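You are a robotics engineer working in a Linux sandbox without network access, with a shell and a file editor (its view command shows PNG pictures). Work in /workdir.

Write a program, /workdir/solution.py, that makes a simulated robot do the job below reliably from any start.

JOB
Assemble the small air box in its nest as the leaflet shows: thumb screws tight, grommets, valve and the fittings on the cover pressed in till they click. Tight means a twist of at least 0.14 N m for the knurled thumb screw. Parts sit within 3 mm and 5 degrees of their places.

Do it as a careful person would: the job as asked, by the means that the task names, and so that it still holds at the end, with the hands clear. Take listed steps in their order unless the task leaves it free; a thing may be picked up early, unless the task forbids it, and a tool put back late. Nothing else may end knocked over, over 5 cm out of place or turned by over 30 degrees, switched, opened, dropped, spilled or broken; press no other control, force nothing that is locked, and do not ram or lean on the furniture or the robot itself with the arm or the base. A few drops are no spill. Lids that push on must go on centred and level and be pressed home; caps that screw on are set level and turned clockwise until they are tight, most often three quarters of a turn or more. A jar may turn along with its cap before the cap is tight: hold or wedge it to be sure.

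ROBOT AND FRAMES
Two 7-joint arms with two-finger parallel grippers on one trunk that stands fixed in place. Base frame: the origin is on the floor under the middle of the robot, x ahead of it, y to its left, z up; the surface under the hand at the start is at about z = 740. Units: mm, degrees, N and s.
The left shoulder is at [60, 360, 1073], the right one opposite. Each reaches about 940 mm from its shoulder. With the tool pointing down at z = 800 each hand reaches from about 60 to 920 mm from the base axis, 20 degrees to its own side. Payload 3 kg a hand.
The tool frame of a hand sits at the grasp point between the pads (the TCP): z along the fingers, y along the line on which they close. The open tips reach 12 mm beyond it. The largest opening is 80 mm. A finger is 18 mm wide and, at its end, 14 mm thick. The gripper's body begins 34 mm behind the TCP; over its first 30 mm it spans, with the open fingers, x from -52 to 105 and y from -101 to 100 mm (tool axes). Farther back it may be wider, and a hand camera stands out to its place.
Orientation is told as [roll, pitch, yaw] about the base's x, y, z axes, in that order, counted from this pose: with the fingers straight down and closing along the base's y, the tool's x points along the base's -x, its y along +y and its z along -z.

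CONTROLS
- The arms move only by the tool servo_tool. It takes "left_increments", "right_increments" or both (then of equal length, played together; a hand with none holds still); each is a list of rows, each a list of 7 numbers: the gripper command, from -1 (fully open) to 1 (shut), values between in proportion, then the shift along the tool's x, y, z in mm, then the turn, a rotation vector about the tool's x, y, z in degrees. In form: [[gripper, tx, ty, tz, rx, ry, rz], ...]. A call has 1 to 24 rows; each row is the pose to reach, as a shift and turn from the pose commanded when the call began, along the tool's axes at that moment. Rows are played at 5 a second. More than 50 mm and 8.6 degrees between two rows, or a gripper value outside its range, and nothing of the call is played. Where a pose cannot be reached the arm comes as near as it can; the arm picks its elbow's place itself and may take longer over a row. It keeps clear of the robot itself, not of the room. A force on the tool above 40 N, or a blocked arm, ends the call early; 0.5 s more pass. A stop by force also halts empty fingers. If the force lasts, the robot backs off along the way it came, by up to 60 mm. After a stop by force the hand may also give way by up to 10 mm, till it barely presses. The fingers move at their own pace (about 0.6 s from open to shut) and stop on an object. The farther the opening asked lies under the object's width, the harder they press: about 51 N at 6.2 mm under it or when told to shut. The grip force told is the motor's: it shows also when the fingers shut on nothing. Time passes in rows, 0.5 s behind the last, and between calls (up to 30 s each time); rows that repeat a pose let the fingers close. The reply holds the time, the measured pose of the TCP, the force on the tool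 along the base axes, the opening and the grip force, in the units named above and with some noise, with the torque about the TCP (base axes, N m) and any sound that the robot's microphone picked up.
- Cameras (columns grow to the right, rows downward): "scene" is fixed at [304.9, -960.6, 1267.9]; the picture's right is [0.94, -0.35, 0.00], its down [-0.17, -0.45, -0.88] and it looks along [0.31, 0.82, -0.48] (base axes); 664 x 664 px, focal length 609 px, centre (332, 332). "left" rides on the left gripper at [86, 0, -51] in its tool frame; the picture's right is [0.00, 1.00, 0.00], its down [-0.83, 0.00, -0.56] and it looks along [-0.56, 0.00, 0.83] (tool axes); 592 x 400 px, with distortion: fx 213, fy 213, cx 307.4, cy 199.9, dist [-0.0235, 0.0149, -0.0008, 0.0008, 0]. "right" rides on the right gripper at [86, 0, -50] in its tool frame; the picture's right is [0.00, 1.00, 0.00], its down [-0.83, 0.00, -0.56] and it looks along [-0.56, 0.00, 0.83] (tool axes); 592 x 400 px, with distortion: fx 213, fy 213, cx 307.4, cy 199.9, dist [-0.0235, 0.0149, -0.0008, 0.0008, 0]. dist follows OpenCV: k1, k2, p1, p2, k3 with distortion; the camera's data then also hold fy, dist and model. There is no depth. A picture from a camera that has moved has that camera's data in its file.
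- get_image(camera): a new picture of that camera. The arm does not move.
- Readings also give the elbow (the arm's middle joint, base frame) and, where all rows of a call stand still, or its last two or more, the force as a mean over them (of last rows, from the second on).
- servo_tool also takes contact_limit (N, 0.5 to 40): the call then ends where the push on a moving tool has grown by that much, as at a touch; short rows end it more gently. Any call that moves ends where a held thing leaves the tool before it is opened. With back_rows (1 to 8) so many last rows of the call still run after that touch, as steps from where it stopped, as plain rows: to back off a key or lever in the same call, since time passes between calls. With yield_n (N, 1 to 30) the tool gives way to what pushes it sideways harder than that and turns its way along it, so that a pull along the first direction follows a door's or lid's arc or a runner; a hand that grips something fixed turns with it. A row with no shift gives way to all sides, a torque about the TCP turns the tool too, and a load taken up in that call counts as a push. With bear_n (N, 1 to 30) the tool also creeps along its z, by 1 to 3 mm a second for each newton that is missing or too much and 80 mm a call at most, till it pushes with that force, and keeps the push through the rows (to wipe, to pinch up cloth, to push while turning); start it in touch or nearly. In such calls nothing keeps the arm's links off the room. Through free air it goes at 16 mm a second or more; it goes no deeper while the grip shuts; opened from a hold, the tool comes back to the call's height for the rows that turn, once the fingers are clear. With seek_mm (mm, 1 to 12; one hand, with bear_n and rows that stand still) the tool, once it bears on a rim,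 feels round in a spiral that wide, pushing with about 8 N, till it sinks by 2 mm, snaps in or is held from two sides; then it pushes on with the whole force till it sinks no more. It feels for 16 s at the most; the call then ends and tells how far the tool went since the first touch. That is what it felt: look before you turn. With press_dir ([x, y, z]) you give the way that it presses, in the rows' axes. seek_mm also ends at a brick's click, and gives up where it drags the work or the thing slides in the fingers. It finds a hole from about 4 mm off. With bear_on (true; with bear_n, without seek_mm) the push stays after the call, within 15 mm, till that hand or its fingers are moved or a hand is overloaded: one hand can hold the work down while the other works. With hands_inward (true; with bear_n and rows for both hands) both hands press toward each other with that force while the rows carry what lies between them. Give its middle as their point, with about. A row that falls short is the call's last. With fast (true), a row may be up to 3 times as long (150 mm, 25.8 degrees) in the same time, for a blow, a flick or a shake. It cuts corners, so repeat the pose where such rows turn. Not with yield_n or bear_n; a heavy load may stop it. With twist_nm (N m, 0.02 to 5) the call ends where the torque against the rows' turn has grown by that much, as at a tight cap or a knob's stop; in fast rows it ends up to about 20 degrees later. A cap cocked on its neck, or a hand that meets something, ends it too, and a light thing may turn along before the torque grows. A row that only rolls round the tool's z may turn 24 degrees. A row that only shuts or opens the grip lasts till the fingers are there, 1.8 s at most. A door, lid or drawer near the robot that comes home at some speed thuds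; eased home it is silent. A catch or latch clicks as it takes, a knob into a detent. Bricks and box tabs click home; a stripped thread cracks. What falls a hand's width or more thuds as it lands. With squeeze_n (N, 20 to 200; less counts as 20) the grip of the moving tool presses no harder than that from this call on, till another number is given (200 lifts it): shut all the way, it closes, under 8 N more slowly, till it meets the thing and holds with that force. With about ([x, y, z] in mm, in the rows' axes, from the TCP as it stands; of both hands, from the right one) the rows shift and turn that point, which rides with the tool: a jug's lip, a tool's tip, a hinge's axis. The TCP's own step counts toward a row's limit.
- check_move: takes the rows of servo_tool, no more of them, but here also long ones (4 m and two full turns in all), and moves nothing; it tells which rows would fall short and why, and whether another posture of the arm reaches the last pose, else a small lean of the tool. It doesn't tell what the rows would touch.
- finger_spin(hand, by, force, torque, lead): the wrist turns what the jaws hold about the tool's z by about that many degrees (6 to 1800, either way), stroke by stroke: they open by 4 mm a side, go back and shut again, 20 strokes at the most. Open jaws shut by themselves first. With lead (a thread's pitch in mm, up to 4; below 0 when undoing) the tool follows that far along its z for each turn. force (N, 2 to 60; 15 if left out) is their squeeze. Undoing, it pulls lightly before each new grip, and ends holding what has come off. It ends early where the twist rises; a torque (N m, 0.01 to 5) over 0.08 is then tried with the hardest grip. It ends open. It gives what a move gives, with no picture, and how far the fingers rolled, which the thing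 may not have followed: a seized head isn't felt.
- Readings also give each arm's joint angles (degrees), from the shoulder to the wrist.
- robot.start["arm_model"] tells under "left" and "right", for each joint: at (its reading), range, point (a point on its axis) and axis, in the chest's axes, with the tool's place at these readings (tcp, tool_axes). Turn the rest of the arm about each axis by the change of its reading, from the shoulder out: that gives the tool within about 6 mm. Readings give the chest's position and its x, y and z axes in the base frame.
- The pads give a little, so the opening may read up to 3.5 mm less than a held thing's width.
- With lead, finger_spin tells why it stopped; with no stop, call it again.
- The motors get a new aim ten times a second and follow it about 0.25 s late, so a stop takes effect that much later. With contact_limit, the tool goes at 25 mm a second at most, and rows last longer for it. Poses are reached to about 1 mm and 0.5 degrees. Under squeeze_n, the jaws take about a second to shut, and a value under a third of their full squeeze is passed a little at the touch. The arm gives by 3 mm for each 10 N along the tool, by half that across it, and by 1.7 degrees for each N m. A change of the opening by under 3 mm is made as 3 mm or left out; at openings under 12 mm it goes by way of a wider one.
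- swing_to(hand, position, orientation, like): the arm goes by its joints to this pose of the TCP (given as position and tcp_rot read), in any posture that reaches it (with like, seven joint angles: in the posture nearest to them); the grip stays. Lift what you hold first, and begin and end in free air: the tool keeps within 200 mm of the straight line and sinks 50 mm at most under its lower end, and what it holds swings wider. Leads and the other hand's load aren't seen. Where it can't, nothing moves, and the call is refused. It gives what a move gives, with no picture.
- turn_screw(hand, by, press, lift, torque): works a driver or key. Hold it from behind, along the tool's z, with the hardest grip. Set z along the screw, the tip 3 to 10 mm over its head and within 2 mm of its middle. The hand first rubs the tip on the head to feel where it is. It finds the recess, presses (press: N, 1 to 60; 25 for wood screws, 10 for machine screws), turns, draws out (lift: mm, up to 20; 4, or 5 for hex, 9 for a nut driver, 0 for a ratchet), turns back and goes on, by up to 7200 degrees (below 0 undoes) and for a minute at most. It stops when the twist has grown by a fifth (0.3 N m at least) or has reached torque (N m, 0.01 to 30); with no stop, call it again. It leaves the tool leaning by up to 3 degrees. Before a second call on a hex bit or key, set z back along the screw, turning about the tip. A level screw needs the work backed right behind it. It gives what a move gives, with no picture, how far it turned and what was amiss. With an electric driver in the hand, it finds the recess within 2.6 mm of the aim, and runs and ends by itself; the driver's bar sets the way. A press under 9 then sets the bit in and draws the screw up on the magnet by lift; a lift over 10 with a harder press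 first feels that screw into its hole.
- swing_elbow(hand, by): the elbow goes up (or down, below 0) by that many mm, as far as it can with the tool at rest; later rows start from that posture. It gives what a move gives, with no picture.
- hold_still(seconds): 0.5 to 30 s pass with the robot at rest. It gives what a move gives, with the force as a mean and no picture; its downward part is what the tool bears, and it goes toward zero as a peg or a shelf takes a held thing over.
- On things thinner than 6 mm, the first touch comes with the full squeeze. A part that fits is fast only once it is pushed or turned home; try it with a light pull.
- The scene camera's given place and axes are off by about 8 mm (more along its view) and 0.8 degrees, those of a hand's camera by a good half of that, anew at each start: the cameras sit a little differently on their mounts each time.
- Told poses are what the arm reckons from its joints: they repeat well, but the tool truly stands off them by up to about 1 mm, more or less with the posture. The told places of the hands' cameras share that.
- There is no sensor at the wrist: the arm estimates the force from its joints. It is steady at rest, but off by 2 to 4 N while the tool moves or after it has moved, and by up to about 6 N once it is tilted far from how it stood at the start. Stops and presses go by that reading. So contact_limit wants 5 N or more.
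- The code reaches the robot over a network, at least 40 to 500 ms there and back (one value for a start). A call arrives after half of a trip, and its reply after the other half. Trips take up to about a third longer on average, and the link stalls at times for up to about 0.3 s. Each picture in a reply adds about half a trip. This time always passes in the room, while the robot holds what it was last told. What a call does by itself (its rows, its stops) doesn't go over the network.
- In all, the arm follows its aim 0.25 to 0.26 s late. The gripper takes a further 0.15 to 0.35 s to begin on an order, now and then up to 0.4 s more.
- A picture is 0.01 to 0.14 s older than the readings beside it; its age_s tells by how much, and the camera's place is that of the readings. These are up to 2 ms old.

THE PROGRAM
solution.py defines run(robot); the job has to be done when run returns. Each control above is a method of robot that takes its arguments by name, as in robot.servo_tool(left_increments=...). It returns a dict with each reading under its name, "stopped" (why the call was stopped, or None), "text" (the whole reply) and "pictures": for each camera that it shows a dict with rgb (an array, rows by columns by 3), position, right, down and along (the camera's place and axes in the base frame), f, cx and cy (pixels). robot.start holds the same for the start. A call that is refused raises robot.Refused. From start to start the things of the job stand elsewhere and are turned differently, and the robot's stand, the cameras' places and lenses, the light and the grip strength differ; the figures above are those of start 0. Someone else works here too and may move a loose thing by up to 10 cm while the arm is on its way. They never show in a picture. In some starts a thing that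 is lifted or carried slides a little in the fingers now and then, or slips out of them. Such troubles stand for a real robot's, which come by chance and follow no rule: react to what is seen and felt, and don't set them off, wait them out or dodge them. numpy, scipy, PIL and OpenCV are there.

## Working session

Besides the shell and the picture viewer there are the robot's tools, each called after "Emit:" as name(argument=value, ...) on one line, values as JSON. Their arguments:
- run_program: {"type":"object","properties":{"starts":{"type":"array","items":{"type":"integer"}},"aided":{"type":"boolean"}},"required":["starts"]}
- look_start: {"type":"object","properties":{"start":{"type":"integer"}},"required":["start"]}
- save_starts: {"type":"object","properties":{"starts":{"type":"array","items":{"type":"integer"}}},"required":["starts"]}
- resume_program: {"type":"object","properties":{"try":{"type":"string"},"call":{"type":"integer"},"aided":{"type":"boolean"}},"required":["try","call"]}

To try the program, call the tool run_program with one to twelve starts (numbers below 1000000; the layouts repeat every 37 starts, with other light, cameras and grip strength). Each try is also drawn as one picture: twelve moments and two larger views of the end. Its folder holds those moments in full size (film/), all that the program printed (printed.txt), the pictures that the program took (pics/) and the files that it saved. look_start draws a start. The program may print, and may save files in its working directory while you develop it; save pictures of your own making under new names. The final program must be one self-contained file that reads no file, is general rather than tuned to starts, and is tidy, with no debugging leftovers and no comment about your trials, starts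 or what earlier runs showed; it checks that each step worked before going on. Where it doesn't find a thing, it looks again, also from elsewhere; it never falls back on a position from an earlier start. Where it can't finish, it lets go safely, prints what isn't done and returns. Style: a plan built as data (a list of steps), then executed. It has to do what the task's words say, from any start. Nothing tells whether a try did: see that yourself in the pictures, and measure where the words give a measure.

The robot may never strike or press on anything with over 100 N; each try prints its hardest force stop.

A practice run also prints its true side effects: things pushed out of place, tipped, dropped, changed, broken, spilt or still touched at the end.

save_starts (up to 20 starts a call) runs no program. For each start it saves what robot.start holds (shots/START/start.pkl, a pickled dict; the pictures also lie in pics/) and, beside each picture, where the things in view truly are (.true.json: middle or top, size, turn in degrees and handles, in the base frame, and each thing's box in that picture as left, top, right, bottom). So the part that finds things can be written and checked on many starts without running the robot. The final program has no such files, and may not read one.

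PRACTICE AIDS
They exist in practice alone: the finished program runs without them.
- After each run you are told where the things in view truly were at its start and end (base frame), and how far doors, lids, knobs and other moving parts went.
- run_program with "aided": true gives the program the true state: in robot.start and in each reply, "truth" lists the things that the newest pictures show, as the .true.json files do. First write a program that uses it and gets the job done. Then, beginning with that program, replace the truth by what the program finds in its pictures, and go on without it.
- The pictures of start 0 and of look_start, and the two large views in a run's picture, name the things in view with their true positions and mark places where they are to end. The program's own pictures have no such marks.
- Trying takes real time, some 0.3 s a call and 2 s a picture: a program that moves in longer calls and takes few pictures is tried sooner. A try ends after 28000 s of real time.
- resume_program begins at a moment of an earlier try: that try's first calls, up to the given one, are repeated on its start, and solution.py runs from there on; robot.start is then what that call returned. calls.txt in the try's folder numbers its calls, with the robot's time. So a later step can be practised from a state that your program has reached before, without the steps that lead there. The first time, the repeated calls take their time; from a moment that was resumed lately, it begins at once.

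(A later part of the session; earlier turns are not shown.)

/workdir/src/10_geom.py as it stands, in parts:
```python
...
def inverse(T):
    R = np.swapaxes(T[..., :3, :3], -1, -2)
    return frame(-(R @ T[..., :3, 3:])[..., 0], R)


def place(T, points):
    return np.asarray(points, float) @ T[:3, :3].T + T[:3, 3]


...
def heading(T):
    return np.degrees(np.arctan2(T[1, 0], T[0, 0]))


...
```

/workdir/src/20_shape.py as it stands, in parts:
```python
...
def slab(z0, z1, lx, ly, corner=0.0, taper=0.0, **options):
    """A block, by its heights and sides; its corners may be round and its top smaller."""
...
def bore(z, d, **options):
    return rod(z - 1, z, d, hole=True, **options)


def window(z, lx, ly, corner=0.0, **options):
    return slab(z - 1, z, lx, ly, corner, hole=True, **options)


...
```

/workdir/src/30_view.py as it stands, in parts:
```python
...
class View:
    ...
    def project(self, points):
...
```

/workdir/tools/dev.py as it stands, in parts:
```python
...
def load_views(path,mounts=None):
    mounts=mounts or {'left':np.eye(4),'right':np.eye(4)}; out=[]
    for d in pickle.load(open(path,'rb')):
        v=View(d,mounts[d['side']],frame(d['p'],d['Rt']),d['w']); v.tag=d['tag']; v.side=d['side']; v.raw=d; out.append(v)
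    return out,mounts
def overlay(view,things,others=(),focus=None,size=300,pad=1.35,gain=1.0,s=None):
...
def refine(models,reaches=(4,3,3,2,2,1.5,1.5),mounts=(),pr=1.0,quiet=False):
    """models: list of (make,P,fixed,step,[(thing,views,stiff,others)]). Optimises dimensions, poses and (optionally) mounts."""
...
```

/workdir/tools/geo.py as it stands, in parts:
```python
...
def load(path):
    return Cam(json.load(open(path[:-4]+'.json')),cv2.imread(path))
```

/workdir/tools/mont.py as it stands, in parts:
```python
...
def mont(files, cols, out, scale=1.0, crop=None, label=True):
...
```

```bash
cd /workdir; cat tools/m1.py tools/m2.py tools/truth.py tools/mont.py tools/crops.py; ls runs v | head -100
```

```text
from dev import *
V,M=load_views('runs/008_start0/views.pkl'); W,_=load_views('runs/006_start0/views.pkl',M)
def housing(d):
    P=[slab(d.fz,d.H,d.L,d.W,d.c,solid=False),window(d.H,d.l,d.w,d.ci),slab(0,d.pz,d.PL,d.PW,7,at=(d.px,0)),slab(d.pz,d.floor,178,118,drawn=False)]
    for s in(1,-1):
        P+=[slab(d.floor,d.H,178,3,at=(0,s*(d.w/2+1.5)),drawn=False),slab(d.floor,d.H,3,118,at=(s*(d.l/2+1.5),0),drawn=False),
            slab(d.fz,d.H,d.L-8,(d.W-d.w)/2,at=(0,s*(d.W+d.w)/4),drawn=False),slab(d.fz,d.H,(d.L-d.l)/2,d.W-8,at=(s*(d.L+d.l)/4,0),drawn=False)]
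        for t in(1,-1): a=(s*d.lx,t*d.ly); P+=[rod(d.lz,d.lH,d.ld,at=a),bore(d.lH,d.bd,at=a)]
    for a in((-d.ex,-d.ey),(d.ex,d.ey),(d.ex,-d.ey)): P+=[rod(d.ez0,d.ez,d.ed,at=a),bore(d.ez,d.eh,at=a),slab(d.ez0,d.ez,26,d.ed-1,at=(a[0]*0.88,a[1]),drawn=False)]
    P+=[rod(d.floor,d.vz,d.vd,at=(d.vx,d.vy)),bore(d.vz,d.vh,at=(d.vx,d.vy))]
    P+=[rod(-d.il,-88,d.id,T=ALONG_X,at=(-d.iz,d.iy))]
    for x in(d.r1,d.r2,d.r3,d.r4,d.r5):
        for s in(1,-1): P+=[slab(d.floor,d.rz,d.rt,d.w/2-d.ry,at=(x,s*(d.w/2+d.ry)/2))]
    return P
PH=dict(fz=51,H=55,L=196,W=136,c=12,l=173,w=113,ci=5,pz=6,PL=270,PW=140,px=0,floor=9,lx=70,ly=77,lz=35,lH=55,ld=18,bd=5,ex=117,ey=35,ez0=15,ez=19,ed=28,eh=15,vx=-52,vy=-22,vz=16,vd=20,vh=11,il=115,id=34,iz=30,iy=25,r1=-70,r2=-17,r3=-11,r4=32,r5=75,rz=30,rt=2,ry=49)
def tray1(d):
    P=[slab(0,d.H,d.L,d.W,d.c)]
    for k in range(6):
        P+=[bore(d.H,d.big if k<3 else d.mid,at=(d.x0+d.p*k,d.y0)),bore(d.H,(d.b1,d.sm,d.sm,d.sm,d.sm,d.b2)[k],at=(d.x0+d.p*k,d.y1))]
    return P
PT=dict(H=20,L=288,W=96,c=5,big=16,mid=9.5,sm=6,b1=11,b2=13,x0=-120,p=48,y0=-23,y1=23)
def tray2(d): return [slab(0,d.H,d.L,d.W,d.c),window(d.H,d.sl,d.sw,at=(d.sx,d.sy))]
PU=dict(H=13,L=250,W=96,c=5,sl=114,sw=4,sx=-55,sy=-28)
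if __name__=='__main__':
    PH.update(fz=55,H=60,lH=60,lz=42,ez0=19,ez=23,vz=19,floor=10,rz=34,iz=32,PL=274,PW=144,ex=117,ey=34,r1=-72,r2=-19,r3=-13,r4=31,r5=73,lx=69.5,ly=76.5,vx=-55,vy=-25)
    PT.update(H=21,big=15,mid=9,sm=6.5,c=4)
    PU.update(H=12,L=249,sl=114,sx=-57,c=5)
    h=mk('housing',housing,PH,flat(610,-50,740,-90),3); t1=mk('tray1',tray1,PT,flat(775,-50,740,-90),3); t2=mk('tray2',tray2,PU,flat(775,-339,740,-90),3)
    M['right'][:]=nudged(np.eye(4),np.array([1,3,-4,0,-.3,0.1]),np.zeros(3))
    A=V+[w for w in W if w.tag=='box']
    hv=near_views(h,A,30,300); tv=near_views(t1,A,30,300); uv=near_views(t2,A,20,300); print(len(hv),len(tv),len(uv))
    MM=lambda f:[(housing,PH,f or('floor','rt','fz','ez0'),3,[(h,hv,RESTING,[t1])]),(tray1,PT,(),3,[(t1,tv,RESTING,[h])]),(tray2,PU,(),3,[(t2,uv,RESTING,[h,t1])])]
    refine(MM(None),(8,8,6,6,5,4),list(M.values()),pr=30,quiet=True)
    refine(MM(None),(4,3,3,2,2,1.5,1.5),list(M.values()))
    pickle.dump((M,PH,PT,PU,h.pose,t1.pose,t2.pose),open('v/m1.pkl','wb'))
    mont([overlay(v,[h,t1,t2],s=1.5,gain=1.5) for v in (V[0],V[53],V[7],V[14])],2,'v/a.png')
from m1 import *
M0,PH,PT,PU,hp,t1p,t2p=pickle.load(open('v/m1.pkl','rb'))
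for s in M: M[s][:]=M0[s]
h=mk('housing',housing,PH,hp,3); t1=mk('tray1',tray1,PT,t1p,3); t2=mk('tray2',tray2,PU,t2p,3)
A=V+[w for w in W if w.tag=='box']
def cover(d):
    P=[slab(0,d.fz,d.L,d.W,d.c),slab(d.fz,d.H,d.l,d.w,d.ci,taper=d.tp),rod(d.H,d.tH,d.td,at=(d.tx,0)),bore(d.tH,d.ti,at=(d.tx,0))]
    for s in(1,-1):
        for t in(1,-1): a=(s*d.lx,t*d.ly); P+=[rod(d.lz,d.lH,d.ld,at=a),bore(d.lH,d.bd,at=a)]
    for a in((d.ax,d.ay),(d.bx,d.by)): P+=[rod(d.H,d.bz,d.bo,at=a),bore(d.bz,d.bi,at=a)]
    P+=[slab(d.H,d.sz,d.sl,d.sw,2,at=(d.sx,d.sy)),window(d.sz,d.hl,d.hw,at=(d.sx,d.sy))]
    return P
PC=dict(fz=7,L=196,W=136,c=12,H=27,l=182,w=122,ci=12,tp=5,tH=58,td=46,ti=41,tx=40,lx=70,ly=77,lz=0,lH=9,ld=18,bd=6,ax=-47,ay=27,bx=-56,by=-23,bz=33,bo=19,bi=11,sz=33,sl=20,sw=24,sx=-13,sy=-17,hl=10,hw=14)
def filt(d): return [slab(0,d.z0,d.l,d.w,4),slab(d.z0,d.H,d.L,d.W,d.c),window(d.H,d.il,d.iw,3),slab(d.H,d.hz,d.hl,d.hw)]
PF=dict(z0=18,l=170,w=110,H=22,L=186,W=126,c=8,il=164,iw=104,hz=36,hl=50,hw=10)
def grid(d):
    P=[slab(0,d.H,d.L,d.W,d.c,solid=False),window(d.H,d.L-2*d.t,d.W-2*d.t,3),slab(0,d.sH,d.L-2*d.t,d.sw)]
    for s in(1,-1):
        P+=[slab(0,d.H,d.L-6,d.t,at=(0,s*(d.W-d.t)/2),drawn=False),slab(0,d.H,d.t,d.W-6,at=(s*(d.L-d.t)/2,0),drawn=False),
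            slab(0,d.bH,d.bt,d.W-2*d.t,at=(s*d.x1,0)),slab(0,d.cH,d.ct,d.W-2*d.t,at=(s*d.x2,0))]
        for t in(1,-1): P+=[slab(0,d.cH,d.L/2-d.t-d.x1,d.ct,at=(s*(d.L/2-d.t+d.x1)/2,t*d.y1))]
    return P
PG=dict(H=8,L=171,W=111,c=6,t=3.5,sH=9,sw=11,bH=8,bt=2.5,cH=6,ct=1.8,x1=29,x2=56,y1=27)
def baffle(d): return [slab(0,d.H,d.t,d.L),slab(d.z0,d.hz,d.hw,d.hl)]
PB=dict(H=20,t=2.4,L=112,z0=11,hz=22,hw=12,hl=40)
def grommet(d): return [rod(0,d.z,d.d),rod(d.z,d.H,d.D),bore(d.H,d.b)]
PGr=dict(z=10,d=14.5,H=18,D=22,b=9)
PBu=dict(z=17,d=8,H=25,D=14,b=5)
PV=dict(z=8,d=10,H=18,D=16,b=9)
def screw(d): return lathe((d.z1,d.d1),(d.z2,d.d2),(d.H,d.D))
PS=dict(z1=15,d1=5,z2=31,d2=10,H=43,D=22)
def bung(d): return lathe((d.z1,d.d1),(d.z2,d.d2),(d.H,d.D))
PBg=dict(z1=8,d1=11,z2=10,d2=18,H=21,D=16)
def straight(d): return lathe((d.z1,d.d1),(d.H,d.D))
PSt=dict(z1=13,d1=39,H=26,D=11)
def cap(d): return lathe((d.z1,d.d1),(d.z2,d.d2),(d.H,d.D))
PCa=dict(z1=2,d1=55,z2=13,d2=52,H=28,D=44)
def elbow(d): return [rod(0,d.z1,d.d1),rod(d.z1,d.z2,d.d2),rod(d.z2,d.H-3,d.D),rod(d.H-3,d.H,d.D,d.D-5),rod(0,d.sl,d.sd,T=ALONG_X,at=(-d.sz,0))]
PE=dict(z1=8,d1=11,z2=10,d2=18,H=31,D=15,sl=26,sd=10,sz=23)
def sensor(d): return [slab(0,d.z1,d.a,d.b),slab(d.z1,d.H,d.L,d.W,at=(d.x,0)),slab(d.p0,d.p1,d.pl,d.pw,at=(d.x+d.L/2+d.pl/2,0))]
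PSe=dict(z1=10,a=13,b=9,H=23,L=24,W=16,x=0,p0=11,p1=22,pl=13,pw=14)
def centred(kind,make,P,c,R):
    t=mk(kind,make,P,frame(R=R),1.0); t.pose[:3,3]=np.array(c)-R@t.shape.middle; return t
def multi(t,Rs,others,spread=(0,),stiff=ANY_WAY):
    vs=near_views(t,A,8); l=[]
    for R in Rs:
        for o in spread:
            u=t.at(frame(t.middle+o-R@t.shape.middle,R)); l.append(fit(u,vs,others,(10,8,6,4,3,2,1.5),stiff))
    return max(l,key=lambda u:u.score)
lie=lambda e=90:[turn(Z,y)@turn(Y,e) for y in range(0,360,20)]
if __name__=='__main__':
    O=[h,t1,t2]; I=lambda t,s=RESTING,k=8:(t,near_views(t,A,k,300),s,O)
    c=mk('cover',cover,PC,flat(539,-384,740,116),2); f=mk('filter',filt,PF,flat(417,272,740,-96),2); g=mk('grid',grid,PG,flat(715,354,740,-97),2); b=mk('baffle',baffle,PB,flat(625,-568,740,-74),2)
    gr=[mk('grommet',grommet,PGr,flat(523,140,740)),mk('grommet',grommet,PGr,flat(715,353,749))]
    gt=multi(centred('grommet',grommet,PGr,(818,-208,759),np.eye(3)),lie(30),O)
    bu=[mk('bush',grommet,PBu,flat(*p,740)) for p in((491,-80),(933,-365),(645,-215))]; va=mk('valve',grommet,PV,flat(625,108,740))
    sc=[multi(centred('screw',screw,PS,p,np.eye(3)),lie(75),O) for p in((592,156,748),(537,214,748))]; s3=mk('screw',screw,PS,flat(798,-122,744))
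    bg=mk('bung',bung,PBg,flat(748,-321,753)); st=mk('straight',straight,PSt,flat(809,-306,753))
    ca=multi(mk('cap',cap,PCa,flat(755,-392,753)),[np.eye(3)],O,[np.array([x,y,0]) for x in(-8,0,8) for y in (-8,0,8)],RESTING)
    el=multi(centred('elbow',elbow,PE,(886,-398,748),np.eye(3)),[R@turn(Z,s) for R in lie()[::2] for s in(90,-90)],O,[np.array([x,y,0]) for x in(-4,4) for y in (-4,4)])
    se=mk('sensor',sensor,PSe,flat(792,-248,743,180))
    MM=[(cover,PC,('tH','lz'),2,[I(c,k=12)]),(filt,PF,('hz',),2,[I(f,k=12)]),(grid,PG,('sH',),2,[I(g,k=12)]),(baffle,PB,('hz',),2,[I(b)]),
        (grommet,PGr,('H',),1,[I(t) for t in gr]+[I(gt,ANY_WAY)]),(grommet,PBu,('H',),1,[I(t) for t in bu]),(grommet,PV,('H',),1,[I(va)]),
        (screw,PS,('H',),1,[I(t,ANY_WAY) for t in sc]+[I(s3)]),(bung,PBg,('H',),1,[I(bg)]),(straight,PSt,('H',),1,[I(st)]),(cap,PCa,(),1.5,[I(ca)]),(elbow,PE,('z1',),1,[I(el,ANY_WAY)]),(sensor,PSe,('x','a','b'),1,[I(se)])]
    fx=[(housing,PH,tuple(PH),3,[(h,near_views(h,A,20,300),LEVEL,[t1])]),(tray1,PT,tuple(PT),3,[(t1,near_views(t1,A,20,300),LEVEL,[h])]),(tray2,PU,tuple(PU),3,[(t2,near_views(t2,A,12,300),LEVEL,[h,t1])])]
    refine(MM+fx,(6,5,4,4),list(M.values()),pr=8,quiet=True)
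    refine(MM+fx,(3,3,2,2,1.5,1.5),list(M.values()))
    pickle.dump((M,[(m[0].__name__,m[1],[(i[0].kind,i[0].pose) for i in m[4]]) for m in MM+fx]),open('v/m2.pkl','wb'))
    ims=[overlay(v,[m[4][0][0]],O,gain=1.5,size=220,pad=1.1) for m in MM[4:] for v in m[4][0][1][:8:2]]
    mont(ims,8,'v/a.png'); mont([overlay(v,[m[4][0][0]],O,gain=1.7,size=440,pad=1.05) for m in MM[:4] for v in m[4][0][1][2:6:2]],4,'v/b.png')
import json,collections
def things(s):
    out=[]
    for c in ('scene','left','right'):
        for t in json.load(open(f'shots/{s}/pics/000_{c}.true.json'))['things']:
            if not any(o['name']==t['name'] and o['centre']==t['centre'] for o in out): out.append(t)
    return out
if __name__=='__main__':
    by=collections.defaultdict(list)
    for s in range(40):
        for t in things(s): by[t['name']].append((s,t))
    for n,l in by.items():
        print('==',n,len(l),l[0][1]['size'], set(k for _,t in l for k in t))
        print(' | '.join(f"{s}:{t['centre'][0]:.0f},{t['centre'][1]:.0f},{t['centre'][2]:.0f} y{t['yaw']:.0f} t{t['tilt']}" for s,t in l))
import sys, cv2, numpy as np
def mont(files, cols, out, scale=1.0, crop=None, label=True):
    ims=[]
    for f in files:
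        im=cv2.imread(f) if isinstance(f,str) else f
        if crop: im=im[crop[1]:crop[3],crop[0]:crop[2]]
        if scale!=1: im=cv2.resize(im,None,fx=scale,fy=scale,interpolation=cv2.INTER_CUBIC if scale>1 else cv2.INTER_AREA)
        im=im.copy()
        if label and isinstance(f,str): cv2.putText(im,'/'.join(f.split('/')[-3:]).replace('pics/','')[:-4],(3,12),0,0.4,(0,255,255),1)
        ims.append(im)
    h=max(i.shape[0] for i in ims); w=max(i.shape[1] for i in ims)
    rows=(len(ims)+cols-1)//cols
    M=np.zeros((rows*h,cols*w,3),np.uint8)
    for k,i in enumerate(ims):
        M[k//cols*h:k//cols*h+i.shape[0],k%cols*w:k%cols*w+i.shape[1]]=i
    cv2.imwrite(out,M)
if __name__=='__main__':
    out,cols,scale,crop=sys.argv[1:5]
    mont(sys.argv[5:],int(cols),out,float(scale),None if crop=='-' else [int(x) for x in crop.split(',')])
import sys,pickle; sys.path.insert(0,'tools')
from geo import *
from mont import mont
from scipy.spatial.transform import Rotation as Rot
def cam(v,x=None):
    c=Cam(v,v['rgb'][...,::-1].copy())
    if x is not None: c.p=c.p+x[:3]@c.R; c.R=Rot.from_rotvec(np.radians(x[3:6])).as_matrix()@c.R
    return c
def facing(c,P,half,n=240):
    d=np.array(P,float)-c.p; d/=np.linalg.norm(d); r=np.cross(d,[0,0,1.]); r/=np.linalg.norm(r); dn=np.cross(d,r)
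    g=np.linspace(-half,half,n); X=P+g[None,:,None]*r+g[:,None,None]*dn
    uv=c.proj(X).astype('f4'); return cv2.remap(c.img,uv[...,0],uv[...,1],cv2.INTER_CUBIC)
def ortho(c,o,yaw,hx,hy,s=4,grid=10,gain=1):
    a=np.radians(yaw); ex=np.array([np.cos(a),np.sin(a),0]); ey=np.array([-np.sin(a),np.cos(a),0])
    X=o+np.arange(-hx,hx,1/s)[None,:,None]*ex-np.arange(-hy,hy,1/s)[:,None,None]*ey
    uv=c.proj(X).astype('f4'); im=cv2.remap(c.img,uv[...,0],uv[...,1],cv2.INTER_CUBIC)
    im=(255*(im/255.)**(1/gain)).astype('u1')
    for x in range(-hx//grid*grid+grid,hx,grid):
        for y in range(-hy//grid*grid+grid,hy,grid):
            cv2.circle(im,(int((x+hx)*s),int((hy-y)*s)),2 if x%50==0 and y%50==0 else 1,(0,0,255) if x==0 or y==0 else (0,255,0),-1)
    return im
runs:
003_start6
004_start0
005_start0
006_start0
006_start37
007_start0
008_start0

v:
a.png
b.png
c.png
m1.pkl
m2.pkl
```

View /workdir/start0/pics/000_scene.png

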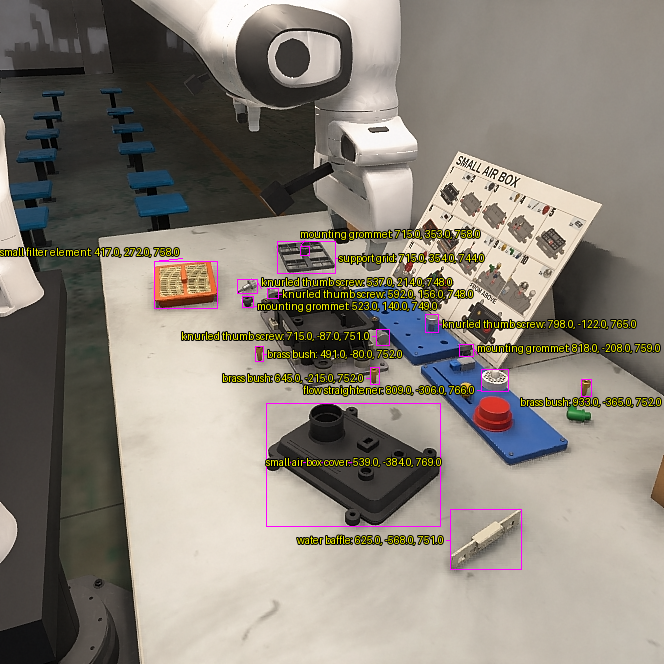

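```bash
cd /workdir; python3 - <<'E'
import sys; sys.path.insert(0,'tools')
from dev import *
V,M=load_views('runs/008_start0/views.pkl'); W,_=load_views('runs/006_start0/views.pkl',M)
print([(i,v.tag,v.side[0]) for i,v in enumerate(W)])
print([(i,v.tag) for i,v in enumerate(V)])
ims=[v.rgb[...,::-1] for v in W if v.tag.startswith('leaf')]
print(len(ims))
mont(ims[:4],2,'v/a.png',1.5)
E
```

```text
[(0, 'leaf', 'l'), (1, 'leaf', 'l'), (2, 'leaf', 'l'), (3, 'leaf', 'l'), (4, 'leaf', 'l'), (5, 'leaf', 'l'), (6, 'leaf', 'r'), (7, 'leaf', 'r'), (8, 'leaf', 'r'), (9, 'leaf', 'r'), (10, 'leaf', 'r'), (11, 'leaf', 'r'), (12, 'box', 'r'), (13, 'box', 'r'), (14, 'box', 'r'), (15, 'box', 'r'), (16, 'box', 'r'), (17, 'box', 'r'), (18, 'box', 'r'), (19, 'hand', 'r'), (20, 'hand', 'r'), (21, 'hand', 'r')]
[(0, 'housing'), (1, 'housing'), (2, 'housing'), (3, 'housing'), (4, 'housing'), (5, 'housing'), (6, 'housing'), (7, 'housing'), (8, 'housing'), (9, 'housing'), (10, 'fit'), (11, 'fit'), (12, 'fit'), (13, 'fit'), (14, 'fit'), (15, 'fit'), (16, 'fit'), (17, 'fit'), (18, 'sensor'), (19, 'sensor'), (20, 'sensor'), (21, 'sensor'), (22, 'sensor'), (23, 'sensor'), (24, 'elbow'), (25, 'elbow'), (26, 'elbow'), (27, 'elbow'), (28, 'elbow'), (29, 'elbow'), (30, 'baffle'), (31, 'baffle'), (32, 'baffle'), (33, 'baffle'), (34, 'baffle'), (35, 'baffle'), (36, 'cover'), (37, 'cover'), (38, 'cover'), (39, 'cover'), (40, 'cover'), (41, 'cover'), (42, 'cover'), (43, 'cover'), (44, 'bush'), (45, 'screw'), (46, 'screw'), (47, 'screw'), (48, 'screw'), (49, 'screw'), (50, 'screw'), (51, 'valve'), (52, 'valve'), (53, 'valve'), (54, 'valve'), (55, 'valve'), (56, 'valve'), (57, 'filter'), (58, 'filter'), (59, 'filter'), (60, 'filter'), (61, 'filter'), (62, 'filter'), (63, 'filter'), (64, 'filter'), (65, 'grid'),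 (66, 'grid'), (67, 'grid'), (68, 'grid'), (69, 'grid'), (70, 'grid'), (71, 'grid'), (72, 'grid'), (73, 'tray'), (74, 'tray'), (75, 'tray'), (76, 'tray')]
12
```

```bash
cd /workdir; cat > tools/orth.py <<'E'
from dev import *
def ortho(v,T,z,x0,x1,y0,y1,s=5,gain=2.0,grid=10):
    xs=np.arange(x0,x1,1/s); ys=np.arange(y1,y0,-1/s)
    P=np.stack([*np.meshgrid(xs,ys),np.full((len(ys),len(xs)),z)],-1)
    uv=v.project(place(T,P)).astype('f4'); im=cv2.remap(v.rgb[...,::-1].copy(),uv[...,0],uv[...,1],cv2.INTER_CUBIC)
    im=(255*np.clip(im/255.*gain,0,1)**0.8).astype('u1')
    for x in range(int(np.ceil(x0/grid))*grid,x1,grid):
        for y in range(int(np.ceil(y0/grid))*grid,y1,grid):
            cv2.circle(im,(int((x-x0)*s),int((y1-y)*s)),2 if x%50==0 and y%50==0 else 1,(0,0,255) if x==0 or y==0 else (0,255,0),-1)
    return im
E
python3 - <<'E'
import sys; sys.path.insert(0,'tools')
from orth import *
M0,L=pickle.load(open('v/m2.pkl','rb'))
V,M=load_views('runs/008_start0/views.pkl',M0); W,_=load_views('runs/006_start0/views.pkl',M0)
P={l[2][0][0]:l[2][0][1] for l in L}
h=P['housing']; print(h[:3,3],heading(h))
for i,v in enumerate(V[:10]+W[12:19]): print(i,place(inverse(h),v.eye))
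mont([ortho(v,h,33.5,-100,100,-70,70,4,2.5) for v in (V[0],V[1],V[2],V[8])],2,'v/a.png')
E
```

```text
[609.78 -49.53 740.98] -90.00259653107956
0 [ 18.77 -37.37 187.7 ]
1 [  18.18 -137.68  188.  ]
2 [-27.53  10.09 188.  ]
3 [-127.71   12.04  187.6 ]
4 [ 18.44 -37.53 188.11]
5 [  18.75 -137.68  187.89]
6 [ 68.23   7.9  186.99]
7 [166.55   6.9  188.5 ]
8 [ 21.52  57.02 187.49]
9 [ 21.88 156.98 188.5 ]
10 [ 18.13   8.64 226.84]
11 [-42.72   8.44 190.74]
12 [ 89.17   8.85 187.04]
13 [ 18.48 -91.87 168.5 ]
14 [-116.59   11.44  167.5 ]
15 [156.36   7.88 168.09]
16 [ 21.7   97.11 167.29]
```

View /workdir/v/a.png

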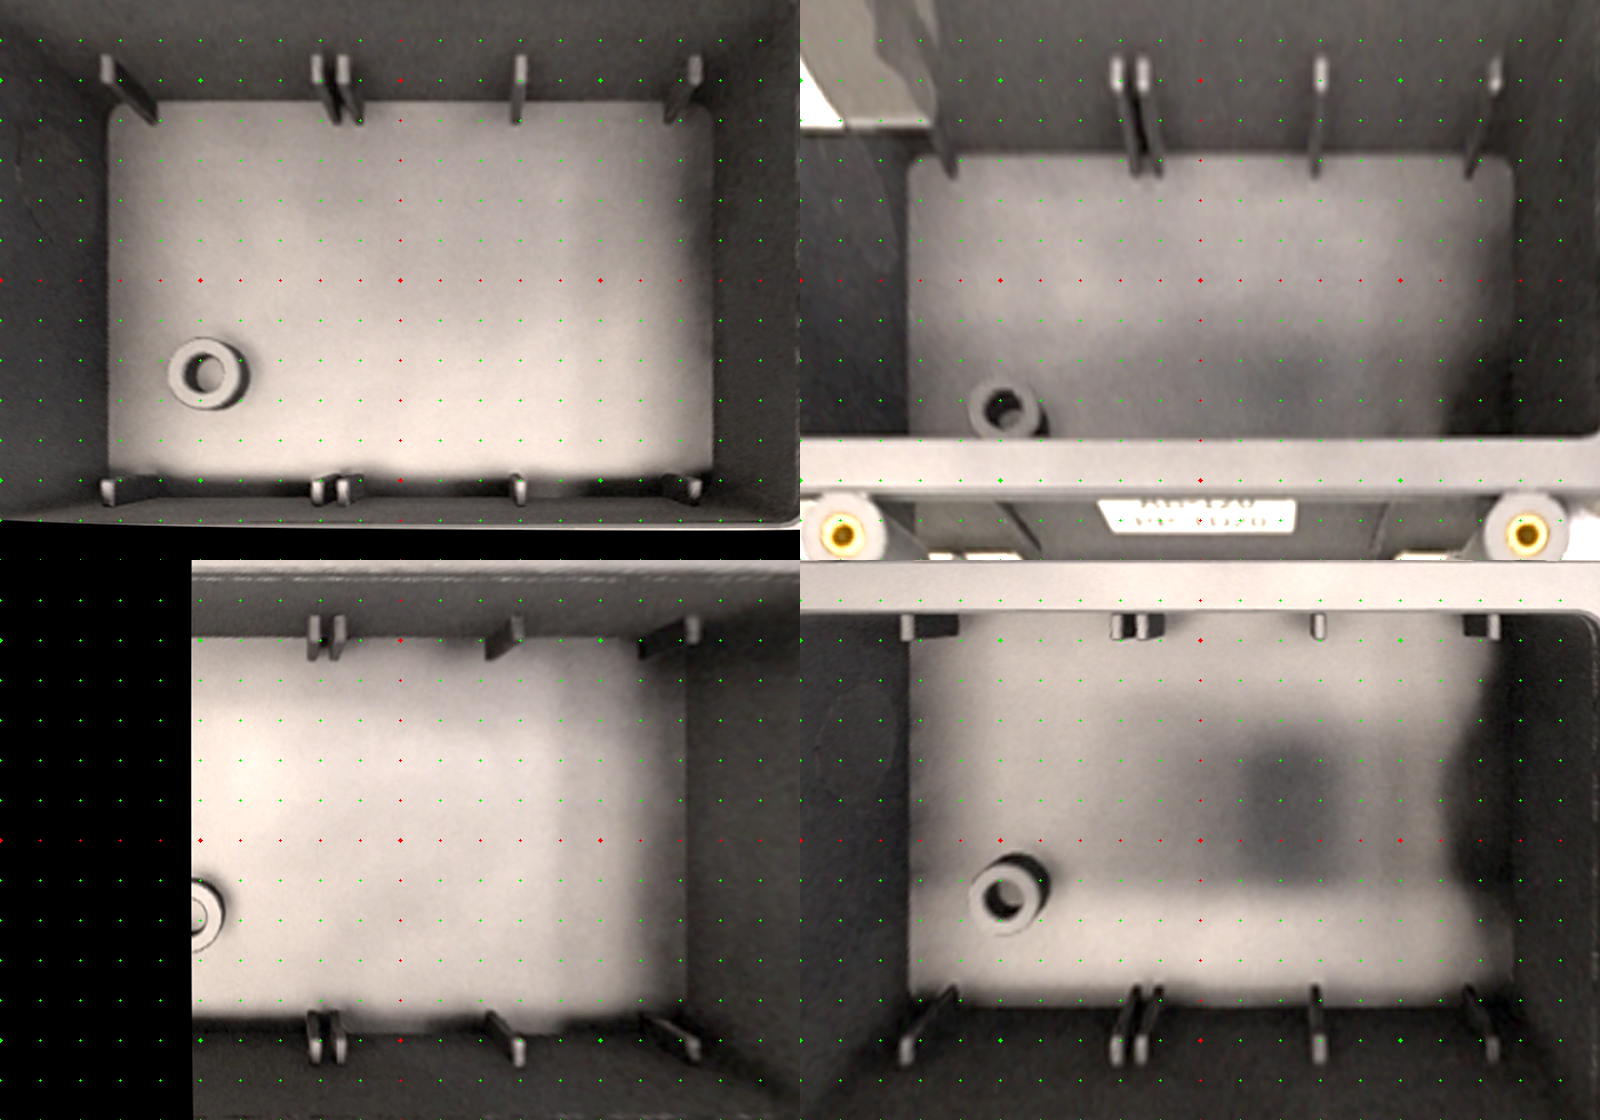

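```bash
cd /workdir; python3 - <<'E'
import sys; sys.path.insert(0,'tools')
from orth import *
M0,L=pickle.load(open('v/m2.pkl','rb'))
V,M=load_views('runs/008_start0/views.pkl',M0); W,_=load_views('runs/006_start0/views.pkl',M0)
P={l[2][0][0]:l[2][0][1] for l in L}
h=P['cover']; print(h[:3,3],heading(h)); print(L[0][1])
for i,v in enumerate(V[36:44]): print(i+36,place(inverse(h),v.eye))
mont([ortho(v,h,31,-105,105,-90,90,3.6,2.5) for v in (V[36],V[38],V[40],V[43])],2,'v/a.png')
E
```

```text
[ 538.58 -383.17  740.  ] 115.97456173120543
{'fz': np.float64(6.910309739969653), 'L': np.float64(195.67639171455696), 'W': np.float64(135.6525256948785), 'c': np.float64(11.648413858389658), 'H': np.float64(24.793841616029837), 'l': np.float64(177.3938612932276), 'w': np.float64(123.9764593737033), 'ci': np.float64(23.781281635079768), 'tp': np.float64(1.670323279600891), 'tH': 58, 'td': np.float64(41.435407261059964), 'ti': np.float64(41.389658272997174), 'tx': np.float64(46.077873825207206), 'lx': np.float64(69.99947985782902), 'ly': np.float64(77.19890433835435), 'lz': 0, 'lH': np.float64(9.9432048564908), 'ld': np.float64(17.20807130531601), 'bd': np.float64(6.1133037769520495), 'ax': np.float64(-46.955308450626866), 'ay': np.float64(27.668906822448474), 'bx': np.float64(-57.24561358676429), 'by': np.float64(-22.929692950967844), 'bz': np.float64(30.5405629316898), 'bo': np.float64(15.867752167272426), 'bi': np.float64(15.907717540549728), 'sz': np.float64(31.514427866565338), 'sl': np.float64(18.3190578154037), 'sw': np.float64(24.199068881227785), 'sx': np.float64(-12.087520599901435), 'sy': np.float64(-18.04390388346154), 'hl': np.float64(9.35163503509564), 'hw': np.float64(13.447439240199518)}
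36 [ -1.79 -47.28 169.27]
37 [  -0.87 -147.81  168.88]
38 [-47.27   0.35 169.08]
39 [-148.18    1.87  168.47]
40 [  0.76  47.28 168.48]
41 [  0.22 147.86 169.48]
42 [ 46.79  -1.23 169.08]
43 [148.15  -0.98 168.18]
```

View /workdir/v/a.png

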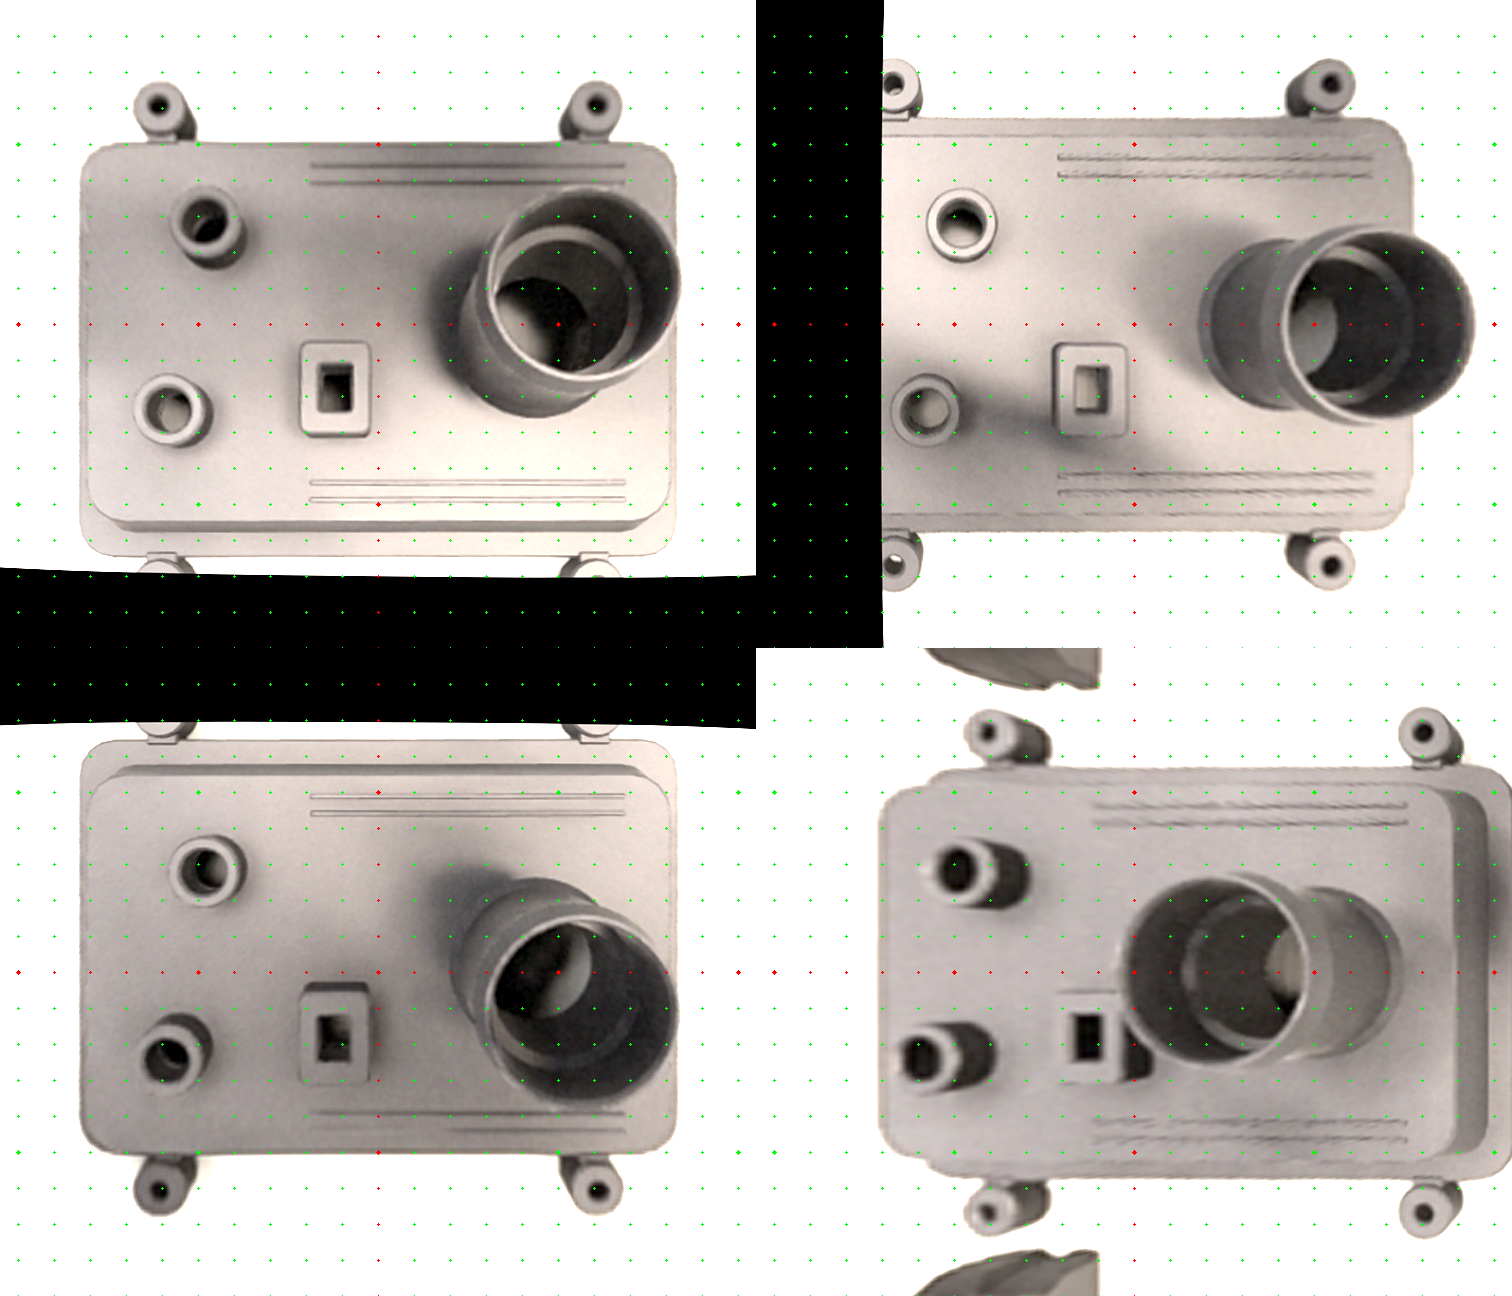

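```bash
cd /workdir; cat > tools/m3.py <<'E'
from m2 import *
M1,L=pickle.load(open('v/m2.pkl','rb'))
for s in M: M[s][:]=M1[s]
P={l[2][0][0]:l[2][0][1] for l in L}; PP={l[2][0][0]:l[1] for l in L}
def cover(d):
    P=[slab(0,d.fz,d.L,d.W,d.c),slab(d.fz,d.H,d.l,d.w,d.ci),rod(d.H,d.t0,d.td0,at=(d.tx,0)),rod(d.t0,d.tH,d.td,at=(d.tx,0),solid=False),bore(d.tH,d.ti,at=(d.tx,0))]
    for s in(1,-1):
        for t in(1,-1): a=(s*d.lx,t*d.ly); P+=[rod(d.lz,d.lH,d.ld,at=a),bore(d.lH,d.bd,at=a)]
    for a in((d.ax,d.ay),(d.bx,d.by)): P+=[rod(d.H,d.b0,d.bo0,at=a),rod(d.b0,d.bz,d.bo,at=a),bore(d.bz,d.bi,at=a)]
    P+=[slab(d.H,d.sz,d.sl,d.sw,2,at=(d.sx,d.sy)),window(d.sz,d.hl,d.hw,at=(d.sx,d.sy))]
    return P
PC=dict(PP['cover']); PC.pop('tp'); PC.update(H=20,l=176,w=116,ci=10,t0=50,td0=41.5,td=44,ti=40,tx=46,b0=28,bo0=19,bo=16,bi=11,bz=31.5)
c=mk('cover',cover,PC,P['cover'],2)
refine([(cover,PC,('lz',),2,[(c,V[36:44],RESTING,[])])],(3,2,2,1.5,1.5,1.5),pr=2)
PH=dict(PP['housing']); PH.update(vx=-55.9,vy=-21.9,vz=17.8,vd=19.3,vh=10.5,r1=-73.3,r2=-21,r3=-14.5,r4=30,r5=73.5,rz=33.5,rt=2.6,ry=49.5,floor=9.5)
h=mk('housing',housing,PH,P['housing'],2)
refine([(housing,PH,(),2,[(h,V[:10]+W[12:19],LEVEL,[t1])])],(2,2,1.5,1.5,1.5),pr=2)
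mont([overlay(v,[c],gain=2.2,size=560,pad=1.02) for v in (V[37],V[39],V[43])]+[overlay(v,[h],gain=2.2,size=560,pad=1.0) for v in (V[1],V[3],V[7])],3,'v/a.png')
E
python3 tools/m3.py
```

```text
cover fz=7.0 L=195.6 W=135.6 c=11.7 H=19.9 l=179.9 w=117.3 ci=10.7 tH=57.5 td=43.6 ti=41.4 tx=45.9 lx=70.0 ly=77.2 lz=0.0 lH=10.0 ld=17.1 bd=6.1 ax=-47.3 ay=27.6 bx=-57.6 by=-23.3 bz=30.2 bo=15.9 bi=11.6 sz=31.7 sl=18.3 sw=24.1 sx=-12.1 sy=-18.1 hl=9.4 hw=13.5 t0=50.3 td0=44.5 b0=24.0 bo0=18.9
    [ 538.53 -383.18  740.  ] mid [ 538.53 -383.18  765.14] yaw 116.0 tilt 0.0 score 0.64
median off 0.31
housing fz=59.0 H=62.2 L=195.7 W=135.7 c=11.8 l=174.5 w=114.5 ci=6.9 pz=7.9 PL=281.8 PW=150.2 px=-0.0 floor=9.5 lx=70.1 ly=77.1 lz=45.4 lH=62.6 ld=17.5 bd=4.4 ex=118.0 ey=34.0 ez0=22.4 ez=25.0 ed=30.0 eh=15.8 vx=-55.9 vy=-22.1 vz=19.5 vd=19.3 vh=10.9 il=120.8 id=33.6 iz=34.0 iy=23.8 r1=-73.9 r2=-21.2 r3=-14.8 r4=30.0 r5=74.0 rz=33.5 rt=2.8 ry=50.3
    [609.78 -49.55 739.76] mid [609.78 -49.5  771.06] yaw -90.0 tilt 0.0 score 0.69
median off 0.32
```

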